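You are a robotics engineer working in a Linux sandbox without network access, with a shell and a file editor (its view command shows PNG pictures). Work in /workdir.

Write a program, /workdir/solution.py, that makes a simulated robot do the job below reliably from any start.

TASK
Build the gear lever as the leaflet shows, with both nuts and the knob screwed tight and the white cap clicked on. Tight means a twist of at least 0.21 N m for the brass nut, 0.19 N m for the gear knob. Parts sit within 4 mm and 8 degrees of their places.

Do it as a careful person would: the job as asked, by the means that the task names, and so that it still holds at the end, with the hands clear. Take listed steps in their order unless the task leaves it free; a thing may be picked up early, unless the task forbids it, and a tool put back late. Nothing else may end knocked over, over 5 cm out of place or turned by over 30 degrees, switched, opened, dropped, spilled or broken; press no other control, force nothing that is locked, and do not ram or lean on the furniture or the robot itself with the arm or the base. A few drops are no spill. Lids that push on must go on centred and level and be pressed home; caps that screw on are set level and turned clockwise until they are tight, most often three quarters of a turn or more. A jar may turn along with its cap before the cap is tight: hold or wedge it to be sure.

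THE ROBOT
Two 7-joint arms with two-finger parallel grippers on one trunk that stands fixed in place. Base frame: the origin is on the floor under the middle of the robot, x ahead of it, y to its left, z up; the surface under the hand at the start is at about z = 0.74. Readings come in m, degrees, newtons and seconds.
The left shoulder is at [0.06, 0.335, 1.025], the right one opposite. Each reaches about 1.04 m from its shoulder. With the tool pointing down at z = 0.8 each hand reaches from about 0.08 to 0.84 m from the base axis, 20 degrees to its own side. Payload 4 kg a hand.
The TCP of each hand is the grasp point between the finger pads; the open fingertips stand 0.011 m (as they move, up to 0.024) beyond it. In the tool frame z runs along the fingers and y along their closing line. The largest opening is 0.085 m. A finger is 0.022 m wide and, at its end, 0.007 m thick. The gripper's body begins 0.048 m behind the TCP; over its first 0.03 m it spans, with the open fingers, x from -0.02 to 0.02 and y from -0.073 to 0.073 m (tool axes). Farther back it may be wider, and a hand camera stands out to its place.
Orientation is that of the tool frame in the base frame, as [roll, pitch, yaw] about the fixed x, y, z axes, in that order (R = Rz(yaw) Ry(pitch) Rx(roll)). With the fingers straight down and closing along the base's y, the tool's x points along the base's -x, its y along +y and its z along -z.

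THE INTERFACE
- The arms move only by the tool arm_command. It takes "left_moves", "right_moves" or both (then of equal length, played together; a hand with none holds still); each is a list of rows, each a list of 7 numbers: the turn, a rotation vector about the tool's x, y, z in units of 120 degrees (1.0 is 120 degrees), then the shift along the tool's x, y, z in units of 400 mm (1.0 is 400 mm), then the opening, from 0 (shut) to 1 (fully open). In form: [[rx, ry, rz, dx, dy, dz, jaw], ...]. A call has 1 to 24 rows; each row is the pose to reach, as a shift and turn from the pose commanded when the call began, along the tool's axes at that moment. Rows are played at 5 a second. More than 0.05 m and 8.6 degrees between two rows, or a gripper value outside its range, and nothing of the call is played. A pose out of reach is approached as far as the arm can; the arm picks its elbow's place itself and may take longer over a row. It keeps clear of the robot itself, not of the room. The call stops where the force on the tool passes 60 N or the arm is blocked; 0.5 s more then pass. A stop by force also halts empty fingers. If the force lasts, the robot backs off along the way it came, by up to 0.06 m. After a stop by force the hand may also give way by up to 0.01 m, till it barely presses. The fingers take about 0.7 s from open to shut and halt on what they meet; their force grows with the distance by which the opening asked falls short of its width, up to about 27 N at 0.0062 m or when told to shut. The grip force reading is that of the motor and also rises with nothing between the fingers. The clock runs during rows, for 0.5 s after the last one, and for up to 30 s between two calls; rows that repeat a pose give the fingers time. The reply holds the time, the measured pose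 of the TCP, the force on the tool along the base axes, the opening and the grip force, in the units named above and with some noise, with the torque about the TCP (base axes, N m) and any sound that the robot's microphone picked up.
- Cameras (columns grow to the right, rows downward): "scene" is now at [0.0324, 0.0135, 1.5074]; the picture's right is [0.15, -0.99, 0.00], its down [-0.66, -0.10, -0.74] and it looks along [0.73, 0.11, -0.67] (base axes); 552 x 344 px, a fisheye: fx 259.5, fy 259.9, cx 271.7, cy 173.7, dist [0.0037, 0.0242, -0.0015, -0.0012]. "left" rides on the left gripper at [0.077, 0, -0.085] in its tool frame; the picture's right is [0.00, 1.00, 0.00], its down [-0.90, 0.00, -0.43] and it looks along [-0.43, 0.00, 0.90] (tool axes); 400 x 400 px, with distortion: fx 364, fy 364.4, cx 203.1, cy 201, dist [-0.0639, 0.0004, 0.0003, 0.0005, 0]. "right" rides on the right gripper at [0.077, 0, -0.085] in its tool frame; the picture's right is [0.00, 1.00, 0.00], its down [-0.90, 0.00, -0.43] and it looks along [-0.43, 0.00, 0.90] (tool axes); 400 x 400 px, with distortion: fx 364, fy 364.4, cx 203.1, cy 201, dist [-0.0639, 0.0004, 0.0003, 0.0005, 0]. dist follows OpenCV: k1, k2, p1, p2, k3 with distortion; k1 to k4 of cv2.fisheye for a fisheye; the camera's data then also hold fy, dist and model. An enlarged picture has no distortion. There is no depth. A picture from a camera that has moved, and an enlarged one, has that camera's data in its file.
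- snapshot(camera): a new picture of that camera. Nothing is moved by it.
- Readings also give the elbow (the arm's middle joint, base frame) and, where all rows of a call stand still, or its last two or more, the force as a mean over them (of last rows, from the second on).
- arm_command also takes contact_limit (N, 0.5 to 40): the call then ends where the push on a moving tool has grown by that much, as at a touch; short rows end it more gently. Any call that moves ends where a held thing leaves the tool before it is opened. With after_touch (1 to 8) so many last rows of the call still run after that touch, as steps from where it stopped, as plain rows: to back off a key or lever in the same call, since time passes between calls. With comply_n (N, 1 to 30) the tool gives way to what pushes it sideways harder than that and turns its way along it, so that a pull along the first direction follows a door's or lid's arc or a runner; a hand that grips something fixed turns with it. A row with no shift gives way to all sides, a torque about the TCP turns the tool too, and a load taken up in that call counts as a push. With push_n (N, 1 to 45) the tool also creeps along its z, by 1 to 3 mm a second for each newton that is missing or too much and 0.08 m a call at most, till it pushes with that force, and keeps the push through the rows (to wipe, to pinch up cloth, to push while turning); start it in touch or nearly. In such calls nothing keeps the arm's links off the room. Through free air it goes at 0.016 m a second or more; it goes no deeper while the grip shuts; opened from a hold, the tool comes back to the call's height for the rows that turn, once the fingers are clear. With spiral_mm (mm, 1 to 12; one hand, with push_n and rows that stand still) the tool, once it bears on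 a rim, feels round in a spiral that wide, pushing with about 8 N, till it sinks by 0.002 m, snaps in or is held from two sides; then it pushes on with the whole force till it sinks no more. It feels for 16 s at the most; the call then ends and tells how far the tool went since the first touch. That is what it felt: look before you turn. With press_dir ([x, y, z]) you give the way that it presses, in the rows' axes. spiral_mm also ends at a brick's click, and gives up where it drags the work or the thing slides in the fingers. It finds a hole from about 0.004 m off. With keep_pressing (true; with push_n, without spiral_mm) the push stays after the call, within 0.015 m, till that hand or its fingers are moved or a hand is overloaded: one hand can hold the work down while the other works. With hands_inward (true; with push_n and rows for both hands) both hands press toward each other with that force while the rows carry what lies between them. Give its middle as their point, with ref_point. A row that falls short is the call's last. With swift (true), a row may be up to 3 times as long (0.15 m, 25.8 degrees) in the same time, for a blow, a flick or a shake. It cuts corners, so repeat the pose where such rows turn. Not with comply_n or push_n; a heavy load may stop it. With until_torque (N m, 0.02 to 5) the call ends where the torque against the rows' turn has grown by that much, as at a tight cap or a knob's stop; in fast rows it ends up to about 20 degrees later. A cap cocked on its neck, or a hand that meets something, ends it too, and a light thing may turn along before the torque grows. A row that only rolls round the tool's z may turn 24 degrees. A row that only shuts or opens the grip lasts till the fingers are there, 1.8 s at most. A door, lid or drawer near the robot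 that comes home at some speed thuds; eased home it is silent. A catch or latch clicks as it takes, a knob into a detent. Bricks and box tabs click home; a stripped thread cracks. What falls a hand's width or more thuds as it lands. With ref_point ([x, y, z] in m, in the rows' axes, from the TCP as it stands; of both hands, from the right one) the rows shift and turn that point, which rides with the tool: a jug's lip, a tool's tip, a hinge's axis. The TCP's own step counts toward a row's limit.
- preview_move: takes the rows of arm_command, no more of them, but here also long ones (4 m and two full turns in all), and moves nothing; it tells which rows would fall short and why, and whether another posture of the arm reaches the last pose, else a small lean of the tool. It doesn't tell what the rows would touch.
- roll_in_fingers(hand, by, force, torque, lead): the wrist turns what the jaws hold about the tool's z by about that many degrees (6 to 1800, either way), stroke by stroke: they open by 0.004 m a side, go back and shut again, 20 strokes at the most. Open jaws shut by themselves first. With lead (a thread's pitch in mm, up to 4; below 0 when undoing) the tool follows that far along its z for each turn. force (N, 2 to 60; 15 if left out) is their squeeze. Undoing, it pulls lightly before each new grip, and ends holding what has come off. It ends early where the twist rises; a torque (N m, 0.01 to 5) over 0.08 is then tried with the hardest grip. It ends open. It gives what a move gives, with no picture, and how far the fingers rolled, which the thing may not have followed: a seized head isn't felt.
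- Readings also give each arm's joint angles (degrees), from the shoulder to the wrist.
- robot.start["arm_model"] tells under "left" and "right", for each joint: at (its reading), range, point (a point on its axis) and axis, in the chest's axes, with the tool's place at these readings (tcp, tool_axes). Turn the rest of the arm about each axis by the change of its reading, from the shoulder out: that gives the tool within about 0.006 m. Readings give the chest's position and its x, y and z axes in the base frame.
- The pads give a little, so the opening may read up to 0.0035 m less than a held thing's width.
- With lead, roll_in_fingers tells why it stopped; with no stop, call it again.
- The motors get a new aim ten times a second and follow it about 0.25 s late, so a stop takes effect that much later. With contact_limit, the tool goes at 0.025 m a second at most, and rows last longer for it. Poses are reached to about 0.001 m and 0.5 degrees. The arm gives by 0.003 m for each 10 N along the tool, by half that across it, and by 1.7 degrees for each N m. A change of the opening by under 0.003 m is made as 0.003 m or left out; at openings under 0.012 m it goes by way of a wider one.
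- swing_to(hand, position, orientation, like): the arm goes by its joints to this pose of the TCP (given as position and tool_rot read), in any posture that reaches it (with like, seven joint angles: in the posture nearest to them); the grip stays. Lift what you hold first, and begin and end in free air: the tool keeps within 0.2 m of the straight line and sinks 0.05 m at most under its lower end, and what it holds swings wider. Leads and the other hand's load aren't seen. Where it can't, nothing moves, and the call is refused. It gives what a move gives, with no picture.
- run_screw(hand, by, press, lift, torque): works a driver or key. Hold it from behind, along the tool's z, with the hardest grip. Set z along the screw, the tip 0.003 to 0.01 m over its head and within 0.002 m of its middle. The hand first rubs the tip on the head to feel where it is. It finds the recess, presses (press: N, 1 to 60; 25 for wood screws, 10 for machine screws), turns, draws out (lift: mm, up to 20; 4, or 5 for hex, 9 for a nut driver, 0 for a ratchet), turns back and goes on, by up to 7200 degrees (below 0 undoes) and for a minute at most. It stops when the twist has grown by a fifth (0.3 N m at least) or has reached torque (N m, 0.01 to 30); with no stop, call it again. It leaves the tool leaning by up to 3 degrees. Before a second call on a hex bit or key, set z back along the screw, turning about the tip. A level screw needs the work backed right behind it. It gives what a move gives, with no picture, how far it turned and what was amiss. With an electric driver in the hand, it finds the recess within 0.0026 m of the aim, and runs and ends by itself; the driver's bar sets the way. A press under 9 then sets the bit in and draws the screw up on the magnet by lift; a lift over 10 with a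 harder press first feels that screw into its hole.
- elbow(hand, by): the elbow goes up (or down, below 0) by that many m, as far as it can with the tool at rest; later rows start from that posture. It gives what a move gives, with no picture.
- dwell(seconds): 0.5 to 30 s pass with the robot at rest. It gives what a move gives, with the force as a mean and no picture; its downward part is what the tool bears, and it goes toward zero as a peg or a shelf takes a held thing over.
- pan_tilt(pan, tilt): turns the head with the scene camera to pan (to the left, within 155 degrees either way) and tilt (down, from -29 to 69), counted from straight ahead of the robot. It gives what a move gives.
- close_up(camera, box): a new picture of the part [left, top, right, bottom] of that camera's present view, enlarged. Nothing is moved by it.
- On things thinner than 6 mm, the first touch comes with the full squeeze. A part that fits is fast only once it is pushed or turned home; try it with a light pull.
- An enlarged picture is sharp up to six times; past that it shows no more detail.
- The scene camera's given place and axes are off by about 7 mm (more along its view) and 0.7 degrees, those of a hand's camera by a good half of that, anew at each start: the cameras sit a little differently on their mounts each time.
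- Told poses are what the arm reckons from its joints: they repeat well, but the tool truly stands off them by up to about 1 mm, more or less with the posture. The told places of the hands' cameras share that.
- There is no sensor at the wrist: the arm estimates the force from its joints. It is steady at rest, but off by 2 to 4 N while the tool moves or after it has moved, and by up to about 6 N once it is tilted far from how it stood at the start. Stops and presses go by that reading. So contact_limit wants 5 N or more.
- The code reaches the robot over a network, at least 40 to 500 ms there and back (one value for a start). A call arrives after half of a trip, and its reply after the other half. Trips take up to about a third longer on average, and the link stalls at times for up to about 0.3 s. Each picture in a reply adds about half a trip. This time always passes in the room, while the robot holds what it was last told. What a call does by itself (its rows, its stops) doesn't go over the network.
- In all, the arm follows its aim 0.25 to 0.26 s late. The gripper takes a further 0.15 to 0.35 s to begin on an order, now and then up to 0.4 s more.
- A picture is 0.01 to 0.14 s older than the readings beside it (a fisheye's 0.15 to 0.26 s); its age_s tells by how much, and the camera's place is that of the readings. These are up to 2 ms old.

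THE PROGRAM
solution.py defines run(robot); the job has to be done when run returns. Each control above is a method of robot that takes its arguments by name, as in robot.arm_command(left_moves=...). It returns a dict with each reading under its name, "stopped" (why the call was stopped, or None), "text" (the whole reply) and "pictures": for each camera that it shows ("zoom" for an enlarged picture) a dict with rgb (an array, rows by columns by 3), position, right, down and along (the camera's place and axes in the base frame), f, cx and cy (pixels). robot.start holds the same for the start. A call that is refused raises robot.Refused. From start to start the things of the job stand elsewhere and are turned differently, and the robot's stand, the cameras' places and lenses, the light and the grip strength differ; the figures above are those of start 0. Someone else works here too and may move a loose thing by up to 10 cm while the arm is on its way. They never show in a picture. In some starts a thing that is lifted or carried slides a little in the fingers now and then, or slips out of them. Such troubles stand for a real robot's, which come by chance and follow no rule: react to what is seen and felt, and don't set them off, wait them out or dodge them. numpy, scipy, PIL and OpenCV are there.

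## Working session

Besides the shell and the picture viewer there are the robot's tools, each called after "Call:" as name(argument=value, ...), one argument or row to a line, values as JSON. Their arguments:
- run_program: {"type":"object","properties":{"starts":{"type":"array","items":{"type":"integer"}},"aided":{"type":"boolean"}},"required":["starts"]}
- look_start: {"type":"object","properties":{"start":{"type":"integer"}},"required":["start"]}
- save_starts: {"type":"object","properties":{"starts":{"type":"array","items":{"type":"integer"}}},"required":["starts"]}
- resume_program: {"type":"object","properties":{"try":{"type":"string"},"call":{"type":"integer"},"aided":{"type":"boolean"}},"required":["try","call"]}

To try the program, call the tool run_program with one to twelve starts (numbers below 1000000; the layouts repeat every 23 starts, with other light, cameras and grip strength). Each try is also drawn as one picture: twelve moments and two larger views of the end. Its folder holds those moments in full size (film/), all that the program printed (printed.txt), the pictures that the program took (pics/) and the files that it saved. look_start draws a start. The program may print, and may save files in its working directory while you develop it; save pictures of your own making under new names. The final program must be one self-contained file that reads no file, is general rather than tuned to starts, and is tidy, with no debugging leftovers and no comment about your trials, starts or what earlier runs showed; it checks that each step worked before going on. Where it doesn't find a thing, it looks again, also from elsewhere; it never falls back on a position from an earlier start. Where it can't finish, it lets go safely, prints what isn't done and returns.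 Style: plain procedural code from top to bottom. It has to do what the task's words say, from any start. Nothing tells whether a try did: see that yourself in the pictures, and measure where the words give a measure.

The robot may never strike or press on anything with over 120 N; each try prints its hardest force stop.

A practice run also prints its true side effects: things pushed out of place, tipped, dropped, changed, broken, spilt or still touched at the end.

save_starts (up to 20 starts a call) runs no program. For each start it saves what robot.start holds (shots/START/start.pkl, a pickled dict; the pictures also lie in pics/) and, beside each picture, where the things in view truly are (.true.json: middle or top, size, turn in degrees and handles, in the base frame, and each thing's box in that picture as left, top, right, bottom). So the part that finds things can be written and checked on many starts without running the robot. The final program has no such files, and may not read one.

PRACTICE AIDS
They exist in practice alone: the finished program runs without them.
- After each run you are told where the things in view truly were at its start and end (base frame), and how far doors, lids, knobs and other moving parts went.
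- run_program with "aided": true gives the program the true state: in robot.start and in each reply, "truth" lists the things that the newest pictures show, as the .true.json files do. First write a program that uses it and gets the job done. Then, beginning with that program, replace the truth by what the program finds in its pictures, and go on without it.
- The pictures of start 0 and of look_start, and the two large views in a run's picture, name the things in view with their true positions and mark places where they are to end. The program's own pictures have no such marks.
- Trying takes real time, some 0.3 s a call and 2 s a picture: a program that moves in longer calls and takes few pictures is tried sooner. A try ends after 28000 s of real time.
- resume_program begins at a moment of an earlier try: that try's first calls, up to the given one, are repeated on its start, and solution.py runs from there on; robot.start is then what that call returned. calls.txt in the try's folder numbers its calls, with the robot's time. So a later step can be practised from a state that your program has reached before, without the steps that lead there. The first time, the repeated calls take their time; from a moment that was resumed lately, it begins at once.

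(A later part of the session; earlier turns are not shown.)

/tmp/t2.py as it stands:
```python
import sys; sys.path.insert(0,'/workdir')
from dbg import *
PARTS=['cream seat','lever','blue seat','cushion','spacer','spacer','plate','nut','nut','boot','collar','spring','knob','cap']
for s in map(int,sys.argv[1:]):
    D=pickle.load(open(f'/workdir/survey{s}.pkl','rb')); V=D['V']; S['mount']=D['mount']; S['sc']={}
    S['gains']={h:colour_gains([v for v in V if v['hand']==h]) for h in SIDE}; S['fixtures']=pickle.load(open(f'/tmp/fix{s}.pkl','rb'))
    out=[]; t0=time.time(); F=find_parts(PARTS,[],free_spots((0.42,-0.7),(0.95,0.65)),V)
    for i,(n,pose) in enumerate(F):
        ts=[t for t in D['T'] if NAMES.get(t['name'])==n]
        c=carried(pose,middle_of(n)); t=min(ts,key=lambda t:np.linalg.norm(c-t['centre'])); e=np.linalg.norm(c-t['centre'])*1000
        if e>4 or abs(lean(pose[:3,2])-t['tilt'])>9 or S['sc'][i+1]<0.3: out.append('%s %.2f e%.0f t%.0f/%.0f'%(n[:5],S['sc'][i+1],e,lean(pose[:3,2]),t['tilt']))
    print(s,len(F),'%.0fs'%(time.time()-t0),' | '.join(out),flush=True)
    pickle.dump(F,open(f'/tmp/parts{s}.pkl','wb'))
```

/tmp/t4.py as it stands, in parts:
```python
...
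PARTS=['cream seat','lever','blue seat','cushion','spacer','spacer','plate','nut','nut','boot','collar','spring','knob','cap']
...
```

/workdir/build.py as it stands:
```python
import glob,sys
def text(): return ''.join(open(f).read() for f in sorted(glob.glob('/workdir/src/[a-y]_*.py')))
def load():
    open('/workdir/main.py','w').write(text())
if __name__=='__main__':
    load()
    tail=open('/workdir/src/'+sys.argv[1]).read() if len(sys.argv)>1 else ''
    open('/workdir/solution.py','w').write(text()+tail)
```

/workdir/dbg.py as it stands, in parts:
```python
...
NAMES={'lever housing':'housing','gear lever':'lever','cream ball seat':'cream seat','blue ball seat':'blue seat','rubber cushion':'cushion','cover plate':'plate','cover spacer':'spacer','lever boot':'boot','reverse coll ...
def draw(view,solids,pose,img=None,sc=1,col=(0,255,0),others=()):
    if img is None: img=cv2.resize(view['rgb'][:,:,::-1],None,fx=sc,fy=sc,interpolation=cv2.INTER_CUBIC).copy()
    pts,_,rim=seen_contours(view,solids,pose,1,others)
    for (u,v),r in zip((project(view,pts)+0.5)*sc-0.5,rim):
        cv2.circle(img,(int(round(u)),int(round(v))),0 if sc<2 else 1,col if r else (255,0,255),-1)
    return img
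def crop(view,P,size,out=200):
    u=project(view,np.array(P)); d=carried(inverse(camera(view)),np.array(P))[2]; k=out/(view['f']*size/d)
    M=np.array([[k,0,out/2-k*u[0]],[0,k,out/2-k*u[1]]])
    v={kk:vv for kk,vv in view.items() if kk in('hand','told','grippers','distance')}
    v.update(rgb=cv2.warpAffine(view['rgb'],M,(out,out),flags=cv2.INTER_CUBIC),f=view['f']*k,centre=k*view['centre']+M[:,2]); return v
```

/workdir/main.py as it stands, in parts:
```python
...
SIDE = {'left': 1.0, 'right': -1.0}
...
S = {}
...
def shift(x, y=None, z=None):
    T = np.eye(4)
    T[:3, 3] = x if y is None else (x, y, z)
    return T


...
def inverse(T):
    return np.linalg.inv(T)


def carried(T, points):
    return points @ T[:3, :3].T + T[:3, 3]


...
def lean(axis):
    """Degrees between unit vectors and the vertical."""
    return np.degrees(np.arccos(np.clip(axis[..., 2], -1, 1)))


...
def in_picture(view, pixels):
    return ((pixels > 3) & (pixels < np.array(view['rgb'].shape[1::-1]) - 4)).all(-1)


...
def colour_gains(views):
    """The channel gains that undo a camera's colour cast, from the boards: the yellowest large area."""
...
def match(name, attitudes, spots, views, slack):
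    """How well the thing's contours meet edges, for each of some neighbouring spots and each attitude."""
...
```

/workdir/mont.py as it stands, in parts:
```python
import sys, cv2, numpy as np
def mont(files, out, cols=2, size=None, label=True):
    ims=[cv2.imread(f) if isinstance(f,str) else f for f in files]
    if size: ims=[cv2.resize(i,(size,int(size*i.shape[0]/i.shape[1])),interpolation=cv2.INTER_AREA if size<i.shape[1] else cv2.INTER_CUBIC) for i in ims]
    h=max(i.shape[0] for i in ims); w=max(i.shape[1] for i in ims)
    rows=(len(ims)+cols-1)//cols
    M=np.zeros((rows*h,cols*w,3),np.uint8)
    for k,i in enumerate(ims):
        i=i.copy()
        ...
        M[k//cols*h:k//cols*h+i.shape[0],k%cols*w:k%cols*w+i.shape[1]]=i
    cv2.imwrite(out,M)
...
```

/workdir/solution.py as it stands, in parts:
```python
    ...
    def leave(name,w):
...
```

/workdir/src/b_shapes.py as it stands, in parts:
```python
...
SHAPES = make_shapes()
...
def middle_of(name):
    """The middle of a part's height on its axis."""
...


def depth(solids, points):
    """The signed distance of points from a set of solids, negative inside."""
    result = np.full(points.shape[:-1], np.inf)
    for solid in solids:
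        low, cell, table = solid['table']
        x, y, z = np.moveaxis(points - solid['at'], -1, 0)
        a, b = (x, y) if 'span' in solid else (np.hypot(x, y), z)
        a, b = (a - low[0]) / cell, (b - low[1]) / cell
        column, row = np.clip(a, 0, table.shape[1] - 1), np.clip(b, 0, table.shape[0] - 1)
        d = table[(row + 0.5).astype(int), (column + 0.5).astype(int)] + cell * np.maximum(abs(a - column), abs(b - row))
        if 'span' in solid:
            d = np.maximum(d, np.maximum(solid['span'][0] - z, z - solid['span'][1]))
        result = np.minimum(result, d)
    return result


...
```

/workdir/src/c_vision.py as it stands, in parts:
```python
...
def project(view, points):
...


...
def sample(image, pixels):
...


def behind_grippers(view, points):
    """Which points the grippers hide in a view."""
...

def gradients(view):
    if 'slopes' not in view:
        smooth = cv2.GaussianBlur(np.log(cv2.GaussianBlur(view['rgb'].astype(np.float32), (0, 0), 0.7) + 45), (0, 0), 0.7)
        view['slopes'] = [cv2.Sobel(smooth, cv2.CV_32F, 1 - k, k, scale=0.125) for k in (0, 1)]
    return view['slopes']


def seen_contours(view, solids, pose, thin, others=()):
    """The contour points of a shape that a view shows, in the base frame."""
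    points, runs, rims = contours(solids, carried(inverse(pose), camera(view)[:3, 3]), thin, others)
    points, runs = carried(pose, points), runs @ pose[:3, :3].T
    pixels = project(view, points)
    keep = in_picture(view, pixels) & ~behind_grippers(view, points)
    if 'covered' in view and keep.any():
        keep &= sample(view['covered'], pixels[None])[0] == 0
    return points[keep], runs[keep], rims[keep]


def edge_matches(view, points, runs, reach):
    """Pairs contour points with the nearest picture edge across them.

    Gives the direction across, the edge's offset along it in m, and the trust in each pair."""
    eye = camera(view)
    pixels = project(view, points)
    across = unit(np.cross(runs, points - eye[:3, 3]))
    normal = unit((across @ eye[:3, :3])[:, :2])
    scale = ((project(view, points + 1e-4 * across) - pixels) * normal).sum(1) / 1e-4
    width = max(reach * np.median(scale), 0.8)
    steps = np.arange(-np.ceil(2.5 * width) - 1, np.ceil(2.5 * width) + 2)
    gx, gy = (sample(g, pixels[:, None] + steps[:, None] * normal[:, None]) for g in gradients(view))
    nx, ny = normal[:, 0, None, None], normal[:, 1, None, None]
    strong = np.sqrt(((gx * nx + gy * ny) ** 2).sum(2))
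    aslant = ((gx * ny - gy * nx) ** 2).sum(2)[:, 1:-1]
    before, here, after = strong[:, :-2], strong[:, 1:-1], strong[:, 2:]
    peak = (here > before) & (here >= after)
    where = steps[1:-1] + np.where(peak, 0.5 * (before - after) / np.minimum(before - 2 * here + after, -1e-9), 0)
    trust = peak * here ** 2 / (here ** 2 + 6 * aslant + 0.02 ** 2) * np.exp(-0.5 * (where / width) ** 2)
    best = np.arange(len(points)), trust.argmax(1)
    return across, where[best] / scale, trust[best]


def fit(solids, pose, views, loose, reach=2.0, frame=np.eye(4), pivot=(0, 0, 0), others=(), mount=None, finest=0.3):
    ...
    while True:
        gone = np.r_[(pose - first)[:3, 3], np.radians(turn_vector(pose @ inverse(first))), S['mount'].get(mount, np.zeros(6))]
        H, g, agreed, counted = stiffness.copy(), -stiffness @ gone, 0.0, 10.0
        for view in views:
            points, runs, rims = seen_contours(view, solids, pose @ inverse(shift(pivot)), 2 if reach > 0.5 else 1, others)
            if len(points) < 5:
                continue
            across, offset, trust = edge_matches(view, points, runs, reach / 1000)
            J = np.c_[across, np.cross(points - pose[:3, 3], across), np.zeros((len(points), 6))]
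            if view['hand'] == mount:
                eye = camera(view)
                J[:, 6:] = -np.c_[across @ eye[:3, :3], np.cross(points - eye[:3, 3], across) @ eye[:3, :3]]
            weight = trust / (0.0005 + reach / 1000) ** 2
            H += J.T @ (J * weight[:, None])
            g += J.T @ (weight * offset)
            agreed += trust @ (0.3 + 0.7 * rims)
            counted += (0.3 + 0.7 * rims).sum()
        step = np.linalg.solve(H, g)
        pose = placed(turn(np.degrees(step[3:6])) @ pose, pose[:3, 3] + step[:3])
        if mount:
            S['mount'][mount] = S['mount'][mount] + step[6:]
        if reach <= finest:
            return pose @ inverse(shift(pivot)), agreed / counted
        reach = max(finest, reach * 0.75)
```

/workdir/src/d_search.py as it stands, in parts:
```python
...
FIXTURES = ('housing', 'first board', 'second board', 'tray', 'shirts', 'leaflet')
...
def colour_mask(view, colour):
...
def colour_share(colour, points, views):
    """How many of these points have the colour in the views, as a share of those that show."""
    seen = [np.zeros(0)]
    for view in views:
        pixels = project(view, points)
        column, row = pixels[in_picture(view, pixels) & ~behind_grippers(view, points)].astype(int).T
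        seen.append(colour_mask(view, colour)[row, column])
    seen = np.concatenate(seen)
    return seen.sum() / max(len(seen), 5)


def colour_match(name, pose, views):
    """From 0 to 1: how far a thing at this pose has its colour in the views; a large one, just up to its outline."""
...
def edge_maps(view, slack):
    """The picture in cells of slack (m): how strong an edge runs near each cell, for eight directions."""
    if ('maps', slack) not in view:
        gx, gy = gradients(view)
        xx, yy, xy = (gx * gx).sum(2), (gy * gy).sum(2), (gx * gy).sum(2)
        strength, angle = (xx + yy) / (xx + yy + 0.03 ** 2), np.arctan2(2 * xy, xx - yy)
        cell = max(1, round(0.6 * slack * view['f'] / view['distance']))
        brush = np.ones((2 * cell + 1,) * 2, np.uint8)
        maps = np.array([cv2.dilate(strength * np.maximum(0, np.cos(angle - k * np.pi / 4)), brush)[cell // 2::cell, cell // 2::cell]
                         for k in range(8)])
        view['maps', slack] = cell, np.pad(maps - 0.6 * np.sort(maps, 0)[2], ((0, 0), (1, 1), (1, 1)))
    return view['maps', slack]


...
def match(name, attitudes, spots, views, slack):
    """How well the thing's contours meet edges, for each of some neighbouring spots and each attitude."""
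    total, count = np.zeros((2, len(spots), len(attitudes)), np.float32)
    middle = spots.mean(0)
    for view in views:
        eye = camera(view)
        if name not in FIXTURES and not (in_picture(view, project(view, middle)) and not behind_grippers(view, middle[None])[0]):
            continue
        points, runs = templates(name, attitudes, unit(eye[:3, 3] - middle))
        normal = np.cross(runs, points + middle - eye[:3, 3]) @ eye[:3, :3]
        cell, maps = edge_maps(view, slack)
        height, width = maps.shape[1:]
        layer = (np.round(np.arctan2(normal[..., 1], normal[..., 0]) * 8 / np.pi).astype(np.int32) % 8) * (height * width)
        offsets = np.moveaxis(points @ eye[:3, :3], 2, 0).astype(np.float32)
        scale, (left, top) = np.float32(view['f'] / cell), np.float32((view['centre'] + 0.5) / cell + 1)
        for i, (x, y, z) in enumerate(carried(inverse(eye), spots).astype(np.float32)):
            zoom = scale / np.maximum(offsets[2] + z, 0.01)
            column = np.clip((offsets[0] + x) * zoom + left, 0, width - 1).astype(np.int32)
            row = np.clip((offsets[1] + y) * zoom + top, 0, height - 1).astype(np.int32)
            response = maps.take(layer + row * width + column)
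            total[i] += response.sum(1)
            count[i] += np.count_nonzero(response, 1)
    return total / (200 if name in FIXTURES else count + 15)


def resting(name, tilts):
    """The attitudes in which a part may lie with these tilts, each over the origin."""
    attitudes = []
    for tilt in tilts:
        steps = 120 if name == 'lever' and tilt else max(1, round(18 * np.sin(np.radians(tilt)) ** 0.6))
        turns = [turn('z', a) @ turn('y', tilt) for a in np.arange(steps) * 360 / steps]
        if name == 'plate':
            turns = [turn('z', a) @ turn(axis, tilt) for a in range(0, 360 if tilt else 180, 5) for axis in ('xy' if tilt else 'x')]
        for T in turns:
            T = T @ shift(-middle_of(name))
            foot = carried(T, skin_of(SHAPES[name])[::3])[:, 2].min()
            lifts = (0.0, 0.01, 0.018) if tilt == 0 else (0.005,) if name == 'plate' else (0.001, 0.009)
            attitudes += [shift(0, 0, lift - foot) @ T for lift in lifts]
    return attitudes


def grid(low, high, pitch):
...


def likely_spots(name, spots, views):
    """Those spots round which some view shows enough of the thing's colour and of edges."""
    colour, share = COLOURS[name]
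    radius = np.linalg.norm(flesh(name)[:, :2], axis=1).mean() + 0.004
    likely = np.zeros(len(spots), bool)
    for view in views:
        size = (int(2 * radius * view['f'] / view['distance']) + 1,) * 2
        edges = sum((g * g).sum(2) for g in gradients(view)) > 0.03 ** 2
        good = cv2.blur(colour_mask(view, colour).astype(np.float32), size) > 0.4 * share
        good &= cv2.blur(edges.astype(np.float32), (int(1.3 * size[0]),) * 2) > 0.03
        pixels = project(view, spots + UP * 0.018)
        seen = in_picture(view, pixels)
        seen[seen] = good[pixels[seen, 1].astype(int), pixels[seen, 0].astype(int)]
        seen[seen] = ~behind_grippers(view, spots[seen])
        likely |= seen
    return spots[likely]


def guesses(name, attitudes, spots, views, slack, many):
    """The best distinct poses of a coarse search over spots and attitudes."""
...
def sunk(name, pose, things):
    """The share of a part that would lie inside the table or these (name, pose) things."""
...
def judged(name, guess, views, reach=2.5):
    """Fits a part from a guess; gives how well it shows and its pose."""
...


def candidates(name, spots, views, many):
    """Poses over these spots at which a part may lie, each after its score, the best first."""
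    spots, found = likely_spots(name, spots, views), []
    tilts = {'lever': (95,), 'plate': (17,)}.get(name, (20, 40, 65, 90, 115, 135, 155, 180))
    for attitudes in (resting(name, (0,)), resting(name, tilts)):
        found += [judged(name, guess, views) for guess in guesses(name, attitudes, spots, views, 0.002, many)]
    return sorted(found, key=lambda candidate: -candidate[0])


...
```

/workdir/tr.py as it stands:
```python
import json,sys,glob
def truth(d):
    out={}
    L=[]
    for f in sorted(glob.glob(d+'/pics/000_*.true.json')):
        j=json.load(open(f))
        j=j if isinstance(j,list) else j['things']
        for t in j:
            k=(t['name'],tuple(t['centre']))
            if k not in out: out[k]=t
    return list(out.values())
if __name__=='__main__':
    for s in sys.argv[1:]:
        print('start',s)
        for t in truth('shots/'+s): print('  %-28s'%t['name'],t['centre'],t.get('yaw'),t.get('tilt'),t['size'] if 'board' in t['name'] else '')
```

View /tmp/s.png

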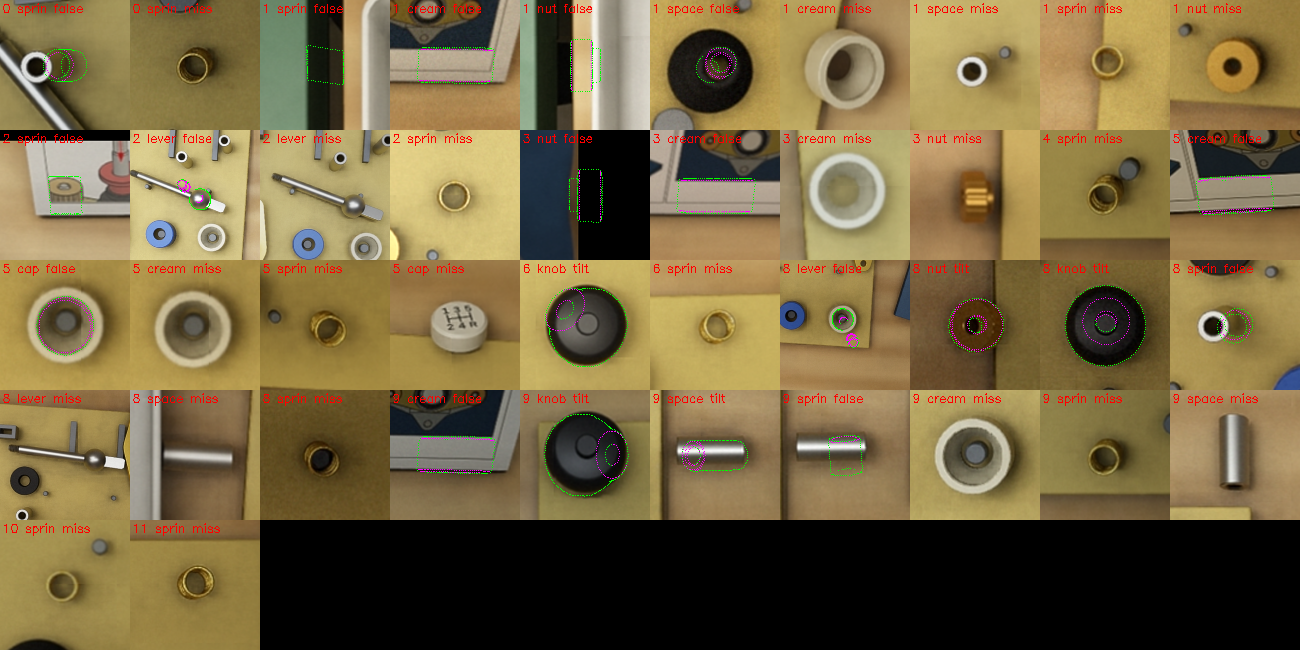

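```bash
cd /workdir; python3 - <<'E'
s=open('src/d_search.py').read()
a=s.index('def candidates')
s=s[:a]+'''def explain(views, name, pose, margin=0.003):
    """Marks the pixels that a known thing accounts for: their edges count for nothing else."""
    for view in views:
        mask = view.setdefault('explained', np.zeros(view['rgb'].shape[:2], np.uint8))
        width = round(margin * view['f'] / view['distance'])
        for solid in SHAPES[name][:1 if name == 'leaflet' else None]:
            pixels = np.clip(project(view, carried(pose, solid['edges'][:, 0] + solid['at'])), -3000, 3000).astype(np.int32)
            hull = cv2.convexHull(pixels)
            cv2.polylines(mask, [hull], True, 1, 2 * width + 1)
            if 'board' not in name or solid is not SHAPES[name][0]:
                cv2.fillConvexPoly(mask, hull, 1)
        view.pop(('maps', 0.002), None)


def candidates(name, spots, views, many):
    """Poses over these spots at which a part may lie, each after its score, the best first."""
    likely, poses = likely_spots(name, spots, views), []
    if name != 'lever':
        poses += guesses(name, resting(name, (0,)), likely, views, 0.002, many)
    elif 'first board' in S['fixtures']:
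        socket = S['fixtures']['first board'] @ shift(-0.08, 0.074, 0.01)
        poses += [socket] * (np.linalg.norm(spots - socket[:3, 3], axis=1).min() < 0.02)
    tilts = {'lever': (95,), 'plate': (17,), 'spacer': (70, 90), 'spring': (30, 60, 90), 'cushion': (20, 40, 65)}
    poses += guesses(name, resting(name, tilts.get(name, (20, 40, 65, 90, 115, 135, 155, 180))), likely, views, 0.002, many)
    return sorted((judged(name, pose, views) for pose in poses), key=lambda candidate: -candidate[0])


def free_spots(low, high):
    """Spots of the table and the boards between two corners, but not beyond the tray or the shirts."""
    spots = grid(low, high, 0.003)
    for name, pose in S['fixtures'].items():
        if 'board' not in name:
            spots = spots[depth(SHAPES[name], carried(inverse(pose), spots + UP * 0.008)) > 0.002]
        if name in ('tray', 'shirts'):
            spots = spots[(pose[1, 3] - spots[:, 1]) * pose[1, 3] > 0]
    return spots


def find_parts(wanted, spots, views):
    """A list of (name, pose) for those of the wanted parts that show. Small ones are sought in what large ones leave."""
    found = []
    for group in (('blue seat', 'collar', 'plate', 'lever'), ('boot', 'knob', 'cushion', 'cream seat'), ('cap', 'nut'), ('spacer',), ('spring',)):
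        offers = [(score, name, pose) for name in group if name in wanted
                  for score, pose in candidates(name, spots, views, 2 + 2 * wanted.count(name))]
        for score, name, pose in sorted(offers, key=lambda offer: -offer[0]):
            apart = all(sunk(name, pose, [other]) < 0.1 and np.linalg.norm(centre(name, pose) - centre(*other)) > 0.014 for other in found)
            if score > 0.1 and apart and [other for other, _ in found].count(name) < wanted.count(name):
                found.append((name, pose))
                explain(views, name, pose, 0.0015)
                S['sc'][len(found)] = score
    return found
'''
s=s.replace("""        cell = max(1, round(0.6""","""        strength *= view.get('explained', 0) == 0
        cell = max(1, round(0.6""")
s=s.replace("edges = sum((g * g).sum(2) for g in gradients(view)) > 0.03 ** 2","edges = (sum((g * g).sum(2) for g in gradients(view)) > 0.03 ** 2) & (view.get('explained', 0) == 0)")
s=s.replace("total / (200 if name in FIXTURES else count + 15)","total / (200 if name in FIXTURES else count + 30)").replace("count[i] += np.count_nonzero(response, 1)","count[i] += 64")
s=s.replace("""            response = maps.take(layer + row * width + column)
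            total[i] += response.sum(1)
            count[i] += 64
""","""            total[i] += maps.take(layer + row * width + column).sum(1)
        count += 64
""").replace("total, count = np.zeros((2, len(spots), len(attitudes)), np.float32)","total, count = np.zeros((len(spots), len(attitudes)), np.float32), 30").replace("else count + 30)","else count)")
open('src/d_search.py','w').write(s)
s=open('src/c_vision.py').read()
s=s.replace("""    if 'covered' in view and keep.any():
        keep &= sample(view['covered'], pixels[None])[0] == 0
""","")
s=s.replace("""    best = np.arange(len(points)), trust.argmax(1)
""","""    if 'explained' in view:
        trust *= (sample(view['explained'], pixels[None]) == 0).T
    best = np.arange(len(points)), trust.argmax(1)
""")
open('src/c_vision.py','w').write(s)
s=open('src/b_shapes.py').read()
s=s.replace('''def depth(solids, points):''','''def centre(name, pose):
    return carried(pose, middle_of(name))


def depth(solids, points):''')
open('src/b_shapes.py','w').write(s)
s=open('/tmp/t2.py').read()
s=s.replace("F=find_parts(PARTS,[],","[explain(V,*f) for f in S['fixtures'].items()]; F=find_parts(PARTS,").replace("e>4 or abs(lean(pose[:3,2])-t['tilt'])>9 or S['sc'][i+1]<0.3","e>8 or S['sc'][i+1]<0.25")
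open('/tmp/t2.py','w').write(s)
E
export OMP_NUM_THREADS=1 OPENBLAS_NUM_THREADS=1; timeout 560 python3 /tmp/t2.py 0 1 2 3 4 5 > /tmp/o1 2>&1 & sleep 2; timeout 560 python3 /tmp/t2.py 6 7 8 9 10 11 > /tmp/o2 2>&1; wait; cat /tmp/o1 /tmp/o2; python3 /tmp/t4.py 0 1 2 3 4 5 6 7 8 9 10 11
```

```text
Traceback (most recent call last):
  File "/tmp/t2.py", line 7, in <module>
    out=[]; t0=time.time(); [explain(V,*f) for f in S['fixtures'].items()]; F=find_parts(PARTS,free_spots((0.42,-0.7),(0.95,0.65)),V)
                                                                              ~~~~~~~~~~^^^^^^^^^^^^^^^^^^^^^^^^^^^^^^^^^^^^^^^^^^^^^
  File "/workdir/main.py", line 671, in find_parts
    for score, pose in candidates(name, spots, views, 2 + 2 * wanted.count(name))]
                       ~~~~~~~~~~^^^^^^^^^^^^^^^^^^^^^^^^^^^^^^^^^^^^^^^^^^^^^^^^
  File "/workdir/main.py", line 649, in candidates
    poses += [socket] * (np.linalg.norm(spots - socket[:3, 3], axis=1).min() < 0.02)
             ~~~~~~~~~^~~~~~~~~~~~~~~~~~~~~~~~~~~~~~~~~~~~~~~~~~~~~~~~~~~~~~~~~~~~~~
TypeError: can't multiply sequence by non-int of type 'numpy.bool'
Traceback (most recent call last):
  File "/tmp/t2.py", line 7, in <module>
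    out=[]; t0=time.time(); [explain(V,*f) for f in S['fixtures'].items()]; F=find_parts(PARTS,free_spots((0.42,-0.7),(0.95,0.65)),V)
                                                                              ~~~~~~~~~~^^^^^^^^^^^^^^^^^^^^^^^^^^^^^^^^^^^^^^^^^^^^^
  File "/workdir/main.py", line 671, in find_parts
    for score, pose in candidates(name, spots, views, 2 + 2 * wanted.count(name))]
                       ~~~~~~~~~~^^^^^^^^^^^^^^^^^^^^^^^^^^^^^^^^^^^^^^^^^^^^^^^^
  File "/workdir/main.py", line 649, in candidates
    poses += [socket] * (np.linalg.norm(spots - socket[:3, 3], axis=1).min() < 0.02)
             ~~~~~~~~~^~~~~~~~~~~~~~~~~~~~~~~~~~~~~~~~~~~~~~~~~~~~~~~~~~~~~~~~~~~~~~
TypeError: can't multiply sequence by non-int of type 'numpy.bool'
42
```

View /tmp/s.png

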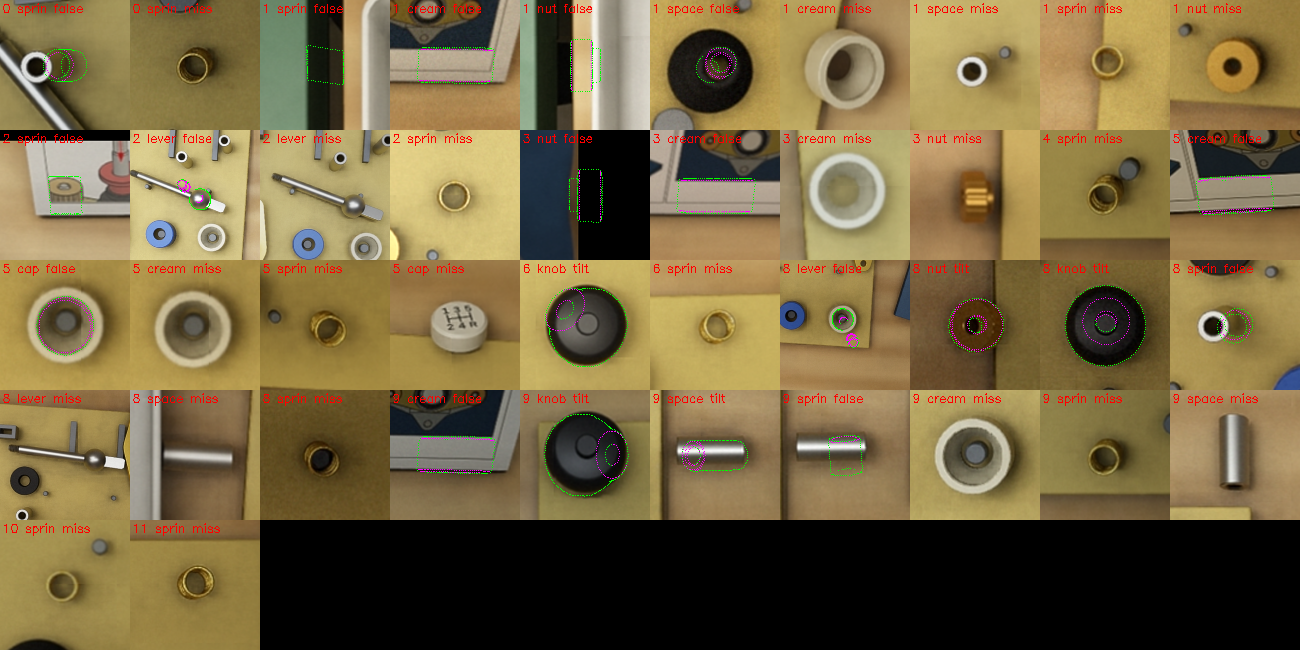

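```bash
cd /workdir; sed -i 's/poses += \[socket\] \* (np.linalg/poses += [socket] * int(np.linalg/' src/d_search.py; sed -i "s/explain(V,\*f)/explain(V,*f,0.0015 if 'board' in f[0] else 0.004)/" /tmp/t2.py
export OMP_NUM_THREADS=1 OPENBLAS_NUM_THREADS=1; timeout 560 python3 /tmp/t2.py 0 1 2 3 4 5 > /tmp/o1 2>&1 & sleep 2; timeout 560 python3 /tmp/t2.py 6 7 8 9 10 11 > /tmp/o2 2>&1; wait; cat /tmp/o1 /tmp/o2; python3 /tmp/t4.py 0 1 2 3 4 5 6 7 8 9 10 11
```

```text
0 14 38s knob 0.18 e154 t8/133
1 14 40s cream 0.23 e13 t6/25 | space 0.30 e138 t67/0
2 14 43s sprin 0.10 e395 t12/0
3 14 37s nut 0.23 e8 t7/90 | nut 0.19 e5 t5/42 | space 0.19 e18 t84/90
4 14 36s boot 0.13 e7 t4/0 | nut 0.24 e5 t14/0
5 13 35s 
6 14 34s lever 0.37 e10 t95/97 | space 0.12 e5 t4/0 | sprin 0.16 e176 t88/0
7 14 38s 
8 14 45s space 0.15 e15 t83/90 | sprin 0.23 e2 t7/0
9 14 41s lever 0.24 e4 t93/90 | space 0.23 e1 t89/90 | space 0.19 e29 t82/90
10 13 33s nut 0.15 e560 t5/0 | space 0.22 e19 t0/0 | sprin 0.12 e173 t9/0
11 13 36s 
31
```

View /tmp/s.png

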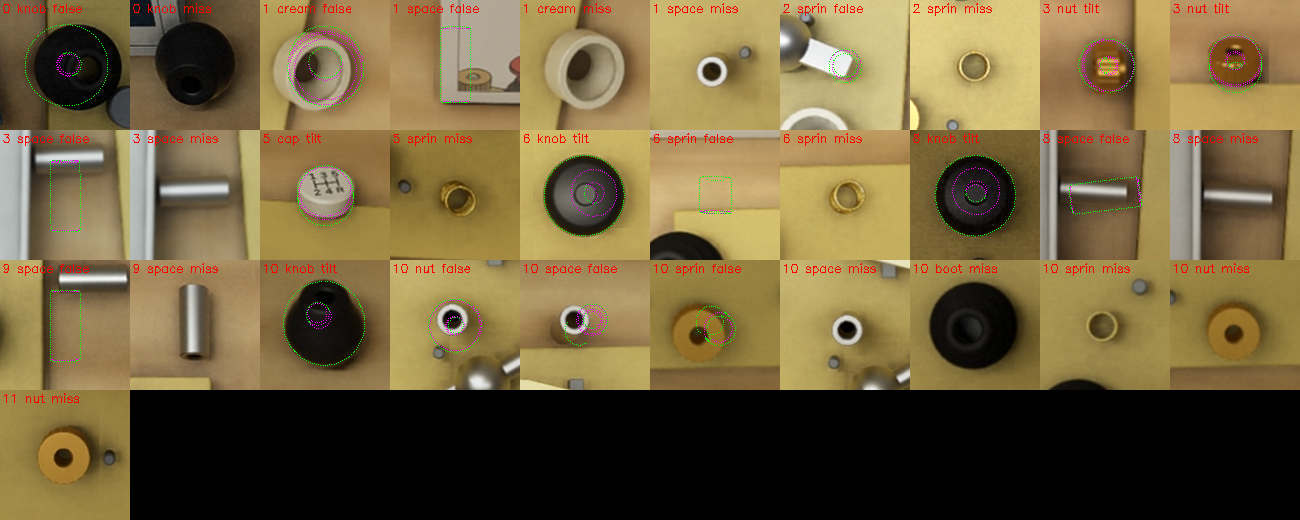

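```bash
cd /workdir; cat > /tmp/t5.py <<'E'
import sys; sys.path.insert(0,'/workdir')
from dbg import *
ims=[]
for s,n in ((10,'nut'),(11,'nut'),(2,'spring'),(10,'boot'),(1,'spacer'),(5,'spring')):
    D=pickle.load(open(f'/workdir/survey{s}.pkl','rb')); V=D['V']; S['mount']=D['mount']; S['sc']={}
    S['gains']={h:colour_gains([v for v in V if v['hand']==h]) for h in SIDE}; S['fixtures']=pickle.load(open(f'/tmp/fix{s}.pkl','rb'))
    [explain(V,*f,0.0015 if 'board' in f[0] else 0.004) for f in S['fixtures'].items()]
    spots=free_spots((0.42,-0.7),(0.95,0.65)); L=likely_spots(n,spots,V)
    G=guesses(n,resting(n,(0,)),L,V,0.002,6)
    for t in [t for t in D['T'] if NAMES.get(t['name'])==n]:
        c=np.array(t['centre']); near=L[np.linalg.norm(L[:,:2]-c[:2],axis=1)<0.006]; P=shift(c-middle_of(n))
        print(s,n,c,'likely',len(near),'of',len(L),'coarse',match(n,resting(n,(0,)),near,V,0.002).max().round(2) if len(near) else None,'judged %.2f'%judged(n,P,V)[0],'guess d',[int(np.linalg.norm(centre(n,g)-c)*1000) for g in G])
        row=[]
        for v in V:
            if in_picture(v,project(v,c)):
                w=dict(v); w['rgb']=v['rgb'].copy(); w['rgb'][v['explained']>0,2]=255; cr=crop(w,c,0.07,110); im=draw(cr,SHAPES[n],P); cv2.putText(im,'%d %s'%(s,v['hand']),(2,12),0,0.4,(0,0,255),1); row.append(im)
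        ims+= (row+[np.zeros((110,110,3),np.uint8)]*4)[:4]
mont(ims,'/tmp/s.png',12)
E
python3 /tmp/t5.py
```

```text
10 nut [ 0.611 -0.337  0.757] likely 12 of 20682 coarse 0.67 judged 0.59 guess d [3, 544, 506, 96, 579, 174]
10 nut [ 0.525 -0.298  0.757] likely 11 of 20682 coarse 0.54 judged 0.15 guess d [91, 523, 462, 174, 543, 129]
11 nut [ 0.536 -0.221  0.757] likely 13 of 21891 coarse 0.55 judged 0.53 guess d [145, 394, 144, 616, 420, 131]
11 nut [ 0.673 -0.267  0.757] likely 13 of 21891 coarse 0.71 judged 0.61 guess d [2, 460, 91, 674, 422, 86]
2 spring [ 0.665 -0.286  0.759] likely 12 of 22079 coarse 0.56 judged 0.53 guess d [577, 561, 10, 429, 554, 575]
10 boot [ 0.619 -0.198  0.766] likely 13 of 692 coarse 0.38 judged 0.25 guess d [488, 185, 10, 176, 179, 139]
1 spacer [0.623 0.086 0.768] likely 12 of 9006 coarse 0.61 judged 0.43 guess d [1, 427, 122, 110, 491, 79]
1 spacer [0.71  0.021 0.768] likely 13 of 9006 coarse 0.61 judged 0.50 guess d [107, 355, 184, 1, 443, 131]
5 spring [ 0.577 -0.137  0.759] likely 13 of 20800 coarse 0.5 judged 0.41 guess d [583, 66, 507, 10, 490, 400]
```

View /tmp/s.png

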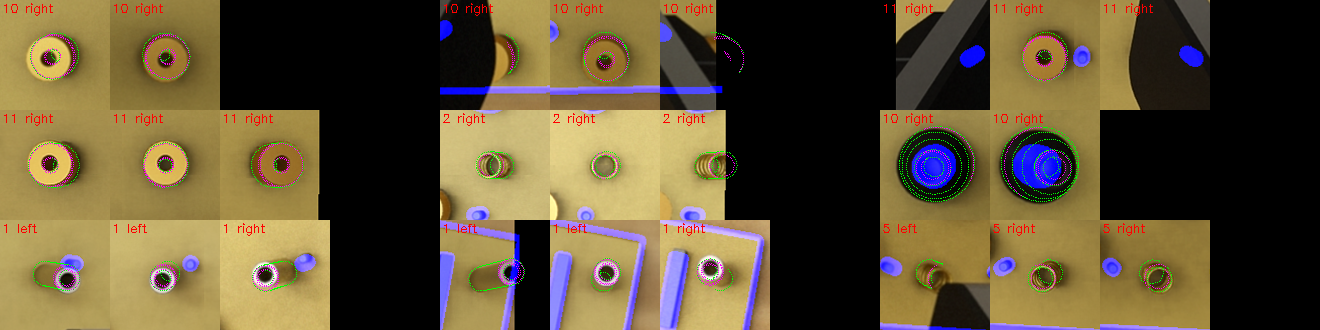

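```bash
cd /workdir; python3 - <<'E'
s=open('src/d_search.py').read()
s=s.replace("seen.append(colour_mask(view, colour)[row, column])","seen.append(colour_mask(view, colour)[row, column] & (explained(view)[row, column] < 2))")
s=s.replace("        strength *= view.get('explained', 0) == 0\n","        strength *= explained(view) == 0\n")
s=s.replace("& (view.get('explained', 0) == 0)","& (explained(view) == 0)")
s=s.replace("""        view['maps', slack] = cell, np.pad(maps - 0.6 * np.sort(maps, 0)[2], ((0, 0), (1, 1), (1, 1)))""",
"""        maps = np.maximum(maps - 0.6 * np.sort(maps, 0)[2], np.float32(0.25) * (explained(view)[cell // 2::cell, cell // 2::cell] == 1))
        view['maps', slack] = cell, np.pad(maps, ((0, 0), (1, 1), (1, 1)))""")
s=s.replace("mask = view.setdefault('explained', np.zeros(view['rgb'].shape[:2], np.uint8))","mask, mark = explained(view), 1 if name in FIXTURES else 2")
s=s.replace("cv2.polylines(mask, [hull], True, 1, 2 * width + 1)","cv2.polylines(mask, [hull], True, mark, 2 * width + 1)").replace("cv2.fillConvexPoly(mask, hull, 1)","cv2.fillConvexPoly(mask, hull, mark)")
s=s.replace("lifts = (0.0, 0.01, 0.018) if tilt == 0 else (0.005,) if name == 'plate' else (0.001, 0.009)","lifts = (0.0, 0.008) if tilt == 0 else (-0.002,) if name == 'plate' else (-0.005, 0.001)")
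s=s.replace("""        if 'board' not in name:
            spots = spots[depth(SHAPES[name], carried(inverse(pose), spots + UP * 0.008)) > 0.002]
""","""        near = depth(SHAPES[name][:2 if name == 'leaflet' else 1], carried(inverse(pose), spots + UP * 0.005)) < 0.002
        spots[near, 2] = TABLE + 0.01
        spots = spots[~near | ('board' in name)]
""")
s=s.replace("spots + UP * 0.018)","spots + UP * 0.01)")
s=s.replace("""            apart = all(sunk(name, pose, [other]) < 0.1 and np.linalg.norm(centre(name, pose) - centre(*other)) > 0.014 for other in found)
            if score > 0.1 and apart and [other for other, _ in found].count(name) < wanted.count(name):""","""            if score > 0.1 and [other for other, _ in found].count(name) < wanted.count(name) and colour_match(name, pose, views) > 0.6:""")
s=s.replace("2 + 2 * wanted.count(name)","4 + 4 * wanted.count(name)")
s=s.replace("""        if name not in FIXTURES and not (in_picture(view, project(view, middle)) and not behind_grippers(view, middle[None])[0]):
            continue
""","""        shown = (in_picture(view, project(view, spots)) & ~behind_grippers(view, spots)) | (name in FIXTURES)
        if not shown.any():
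            continue
""").replace("""        for i, (x, y, z) in enumerate(carried(inverse(eye), spots).astype(np.float32)):
""","""        for i, (x, y, z) in zip(np.flatnonzero(shown), carried(inverse(eye), spots[shown]).astype(np.float32)):
""").replace("        count += 64\n","        count[shown] += 64\n").replace("np.float32), 30","np.float32), np.full((len(spots), 1), 20)")
open('src/d_search.py','w').write(s)
s=open('src/c_vision.py').read()
s=s.replace("""    if 'explained' in view:
        trust *= (sample(view['explained'], pixels[None]) == 0).T
""","")
s=s.replace("""            J = np.c_[across""","""            column, row = project(view, points).astype(int).T
            own = explained(view)[row, column] == 0
            trust *= own
            J = np.c_[across""").replace("counted += (0.3 + 0.7 * rims).sum()","counted += (0.3 + 0.7 * rims) @ (0.4 + 0.6 * own)")
s=s.replace('''def gradients(view):''','''def explained(view):
    """A view's mask of the pixels that are put down to a known large thing (1) or part (2)."""
    if 'explained' not in view:
        view['explained'] = np.zeros(view['rgb'].shape[:2], np.uint8)
    return view['explained']


def gradients(view):''')
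open('src/c_vision.py','w').write(s)
import pickle,numpy as np
for k in range(12):
    D=pickle.load(open(f'survey{k}.pkl','rb'))
    for v in D['V']:
        if v['rgb'].shape[0]==780: v['rgb']=v['rgb'][12:-12,12:-12].copy(); v['centre']=v['centre']-12
    print((D['V'][0]['rgb'].sum(2)==0).sum(),(D['V'][3]['rgb'].sum(2)==0).sum(),end='; ')
    pickle.dump(D,open(f'survey{k}.pkl','wb'))
E
export OMP_NUM_THREADS=1 OPENBLAS_NUM_THREADS=1; timeout 560 python3 /tmp/t2.py 0 1 2 3 4 5 > /tmp/o1 2>&1 & sleep 2; timeout 560 python3 /tmp/t2.py 6 7 8 9 10 11 > /tmp/o2 2>&1; wait; cat /tmp/o1 /tmp/o2; python3 /tmp/t4.py 0 1 2 3 4 5 6 7 8 9 10 11
```

```text
6 182; 0 5; 0 203; 1 422; 39 74; 0 66; 3 276; 1 102; 25 1080; 162 217; 8 62; 0 110; 0 14 41s lever 0.35 e13 t94/95
1 14 41s 
2 14 39s 
3 14 35s nut 0.26 e8 t8/90 | space 0.21 e31 t6/90
4 14 33s 
5 14 33s 
6 14 37s 
7 14 37s lever 0.31 e17 t95/95
8 14 41s space 0.23 e8 t82/90
9 14 38s lever 0.24 e35 t93/90 | space 0.23 e0 t87/90 | space 0.21 e61 t89/90
10 14 34s lever 0.35 e12 t94/95 | cushi 0.63 e8 t6/0
11 14 35s lever 0.46 e14 t94/95
19
```

View /tmp/s.png

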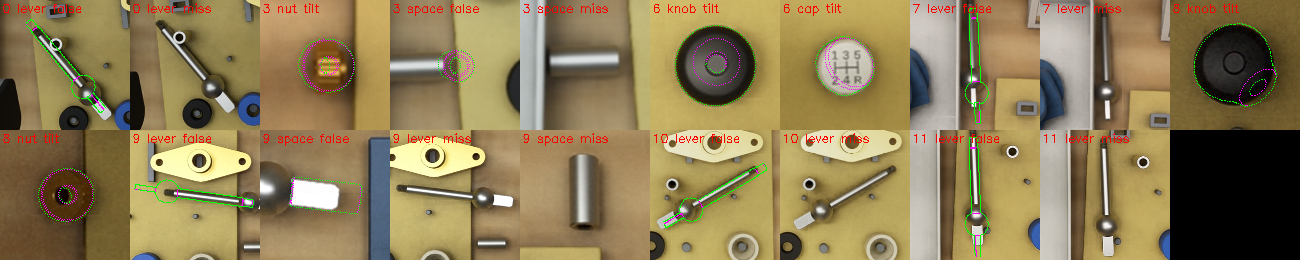

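```bash
cd /workdir; python3 - <<'E'
import pickle,glob,numpy as np
from tr import truth
for s in range(12):
    d=pickle.load(open(f'shots/{s}/start.pkl','rb')); T={t['name']:t for t in truth(f'shots/{s}')}
    print(s,d['chest position'],d['chest axes'][0],T['lever housing']['centre'],T['lever housing']['yaw'],T['lever housing']['foot_top_z'],d['left_position'],d['left_joint angles'][6],d['right_joint angles'][6])
print([k for k in d], {k:v for k,v in d['pictures']['left'].items() if k!='rgb'})
E
tail -5 runs/014_start5/calls.txt | cut -c1-250; ls runs | tr '\n' ' '; du -sh runs; df -h /workdir | tail -1
```

```text
0 [0.0001, -0.0001, 1.0247] [1.0, 0.0004, 0.0] [0.644, -0.009, 0.792] -79.0 [0.74, 0.844] [0.4833, 0.2482, 1.0478] 162.5 140.2
1 [0.0, 0.0, 1.0248] [1.0, 0.0004, 0.0] [0.691, -0.127, 0.792] -31.0 [0.74, 0.844] [0.4608, 0.5839, 1.0297] -136.1 137.6
2 [0.0001, -0.0001, 1.0248] [1.0, 0.0004, 0.0] [0.678, -0.061, 0.792] 175.0 [0.74, 0.844] [0.5085, 0.1902, 1.0193] 148.6 144.2
3 [-0.0, -0.0, 1.0251] [1.0, 0.0004, 0.0] [0.645, 0.041, 0.792] -159.0 [0.74, 0.844] [0.4396, 0.1345, 1.0489] 140.9 141.3
4 [0.0002, -0.0001, 1.0249] [1.0, 0.0004, 0.0] [0.629, -0.05, 0.792] 151.0 [0.74, 0.844] [0.4955, 0.223, 1.0547] 158.7 142.6
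5 [0.0001, -0.0, 1.025] [1.0, 0.0004, 0.0] [0.634, 0.072, 0.792] -24.0 [0.74, 0.844] [0.4623, 0.2857, 1.0149] 143.7 -131.6
6 [0.0002, -0.0001, 1.0248] [1.0, 0.0004, 0.0] [0.599, 0.049, 0.792] -12.0 [0.74, 0.844] [0.505, 0.2013, 1.0224] 143.9 143.3
7 [0.0001, -0.0, 1.0248] [1.0, 0.0004, 0.0] [0.602, -0.124, 0.792] 103.0 [0.74, 0.844] [0.4672, 0.575, 1.0543] -135.6 -138.9
8 [-0.0001, 0.0001, 1.025] [1.0, 0.0, 0.0] [0.644, 0.043, 0.792] -17.0 [0.74, 0.844] [0.4822, 0.2505, 1.0731] 162.7 143.0
9 [-0.0002, -0.0, 1.0247] [1.0, 0.0004, 0.0] [0.642, -0.086, 0.792] -90.0 [0.74, 0.844] [0.4464, 0.1119, 1.0808] 142.5 139.4
10 [-0.0001, -0.0001, 1.0248] [1.0, 0.0, 0.0] [0.609, -0.025, 0.792] -168.0 [0.74, 0.844] [0.5114, 0.1843, 0.9993] 139.6 143.0
11 [-0.0002, -0.0002, 1.0246] [1.0, 0.0004, 0.0] [0.606, 0.023, 0.792] -12.0 [0.74, 0.844] [0.5051, 0.2012, 0.9927] 141.0 -132.3
['stopped', 'text', 'time_s', 'left_position', 'left_tool_rot', 'left_contact_force', 'left_torque', 'left_width', 'left_gripper_force', 'left_joint angles', 'left_elbow', 'right_position', 'right_tool_rot', 'right_contact_force', 'right_torque', 'right_width', 'right_gripper_force', 'right_joint angles', 'right_elbow', 'chest position', 'chest axes', 'head pan, tilt', 'pictures', 'arm_model'] {'position': array([0.4277, 0.2007, 1.0776]), 'right': array([-0.0027,  1.    , -0.0027]), 'down': array([0.9025, 0.0036, 0.4309]), 'along': array([ 0.4309, -0.0013, -0.9025]), 'f': 364.0, 'cx': 203.1, 'cy': 201.0, 'fy': 364.4, 'dist': array([-0.0639,  0.0004,  0.0003,  0.0005,  0.    ]), 'model': 'radial', 'age_s': 0.096}
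561 1049.8 s arm_command
562 1050.0 s close_up
563 1051.5 s arm_command
564 1053.0 s arm_command
565 1053.1 s close_up
001_start0 003_start0 004_start5 005_start7 006_start0 006_start1 006_start10 006_start11 006_start2 006_start3 006_start4 006_start5 006_start6 006_start7 006_start8 006_start9 007_start5 008_start5 009_start5 010_start5 011_start5 012_start5 013_start5 014_start5 015_start5 585M	runs
/dev/vda        252G  2.3G   79G   3% /
```

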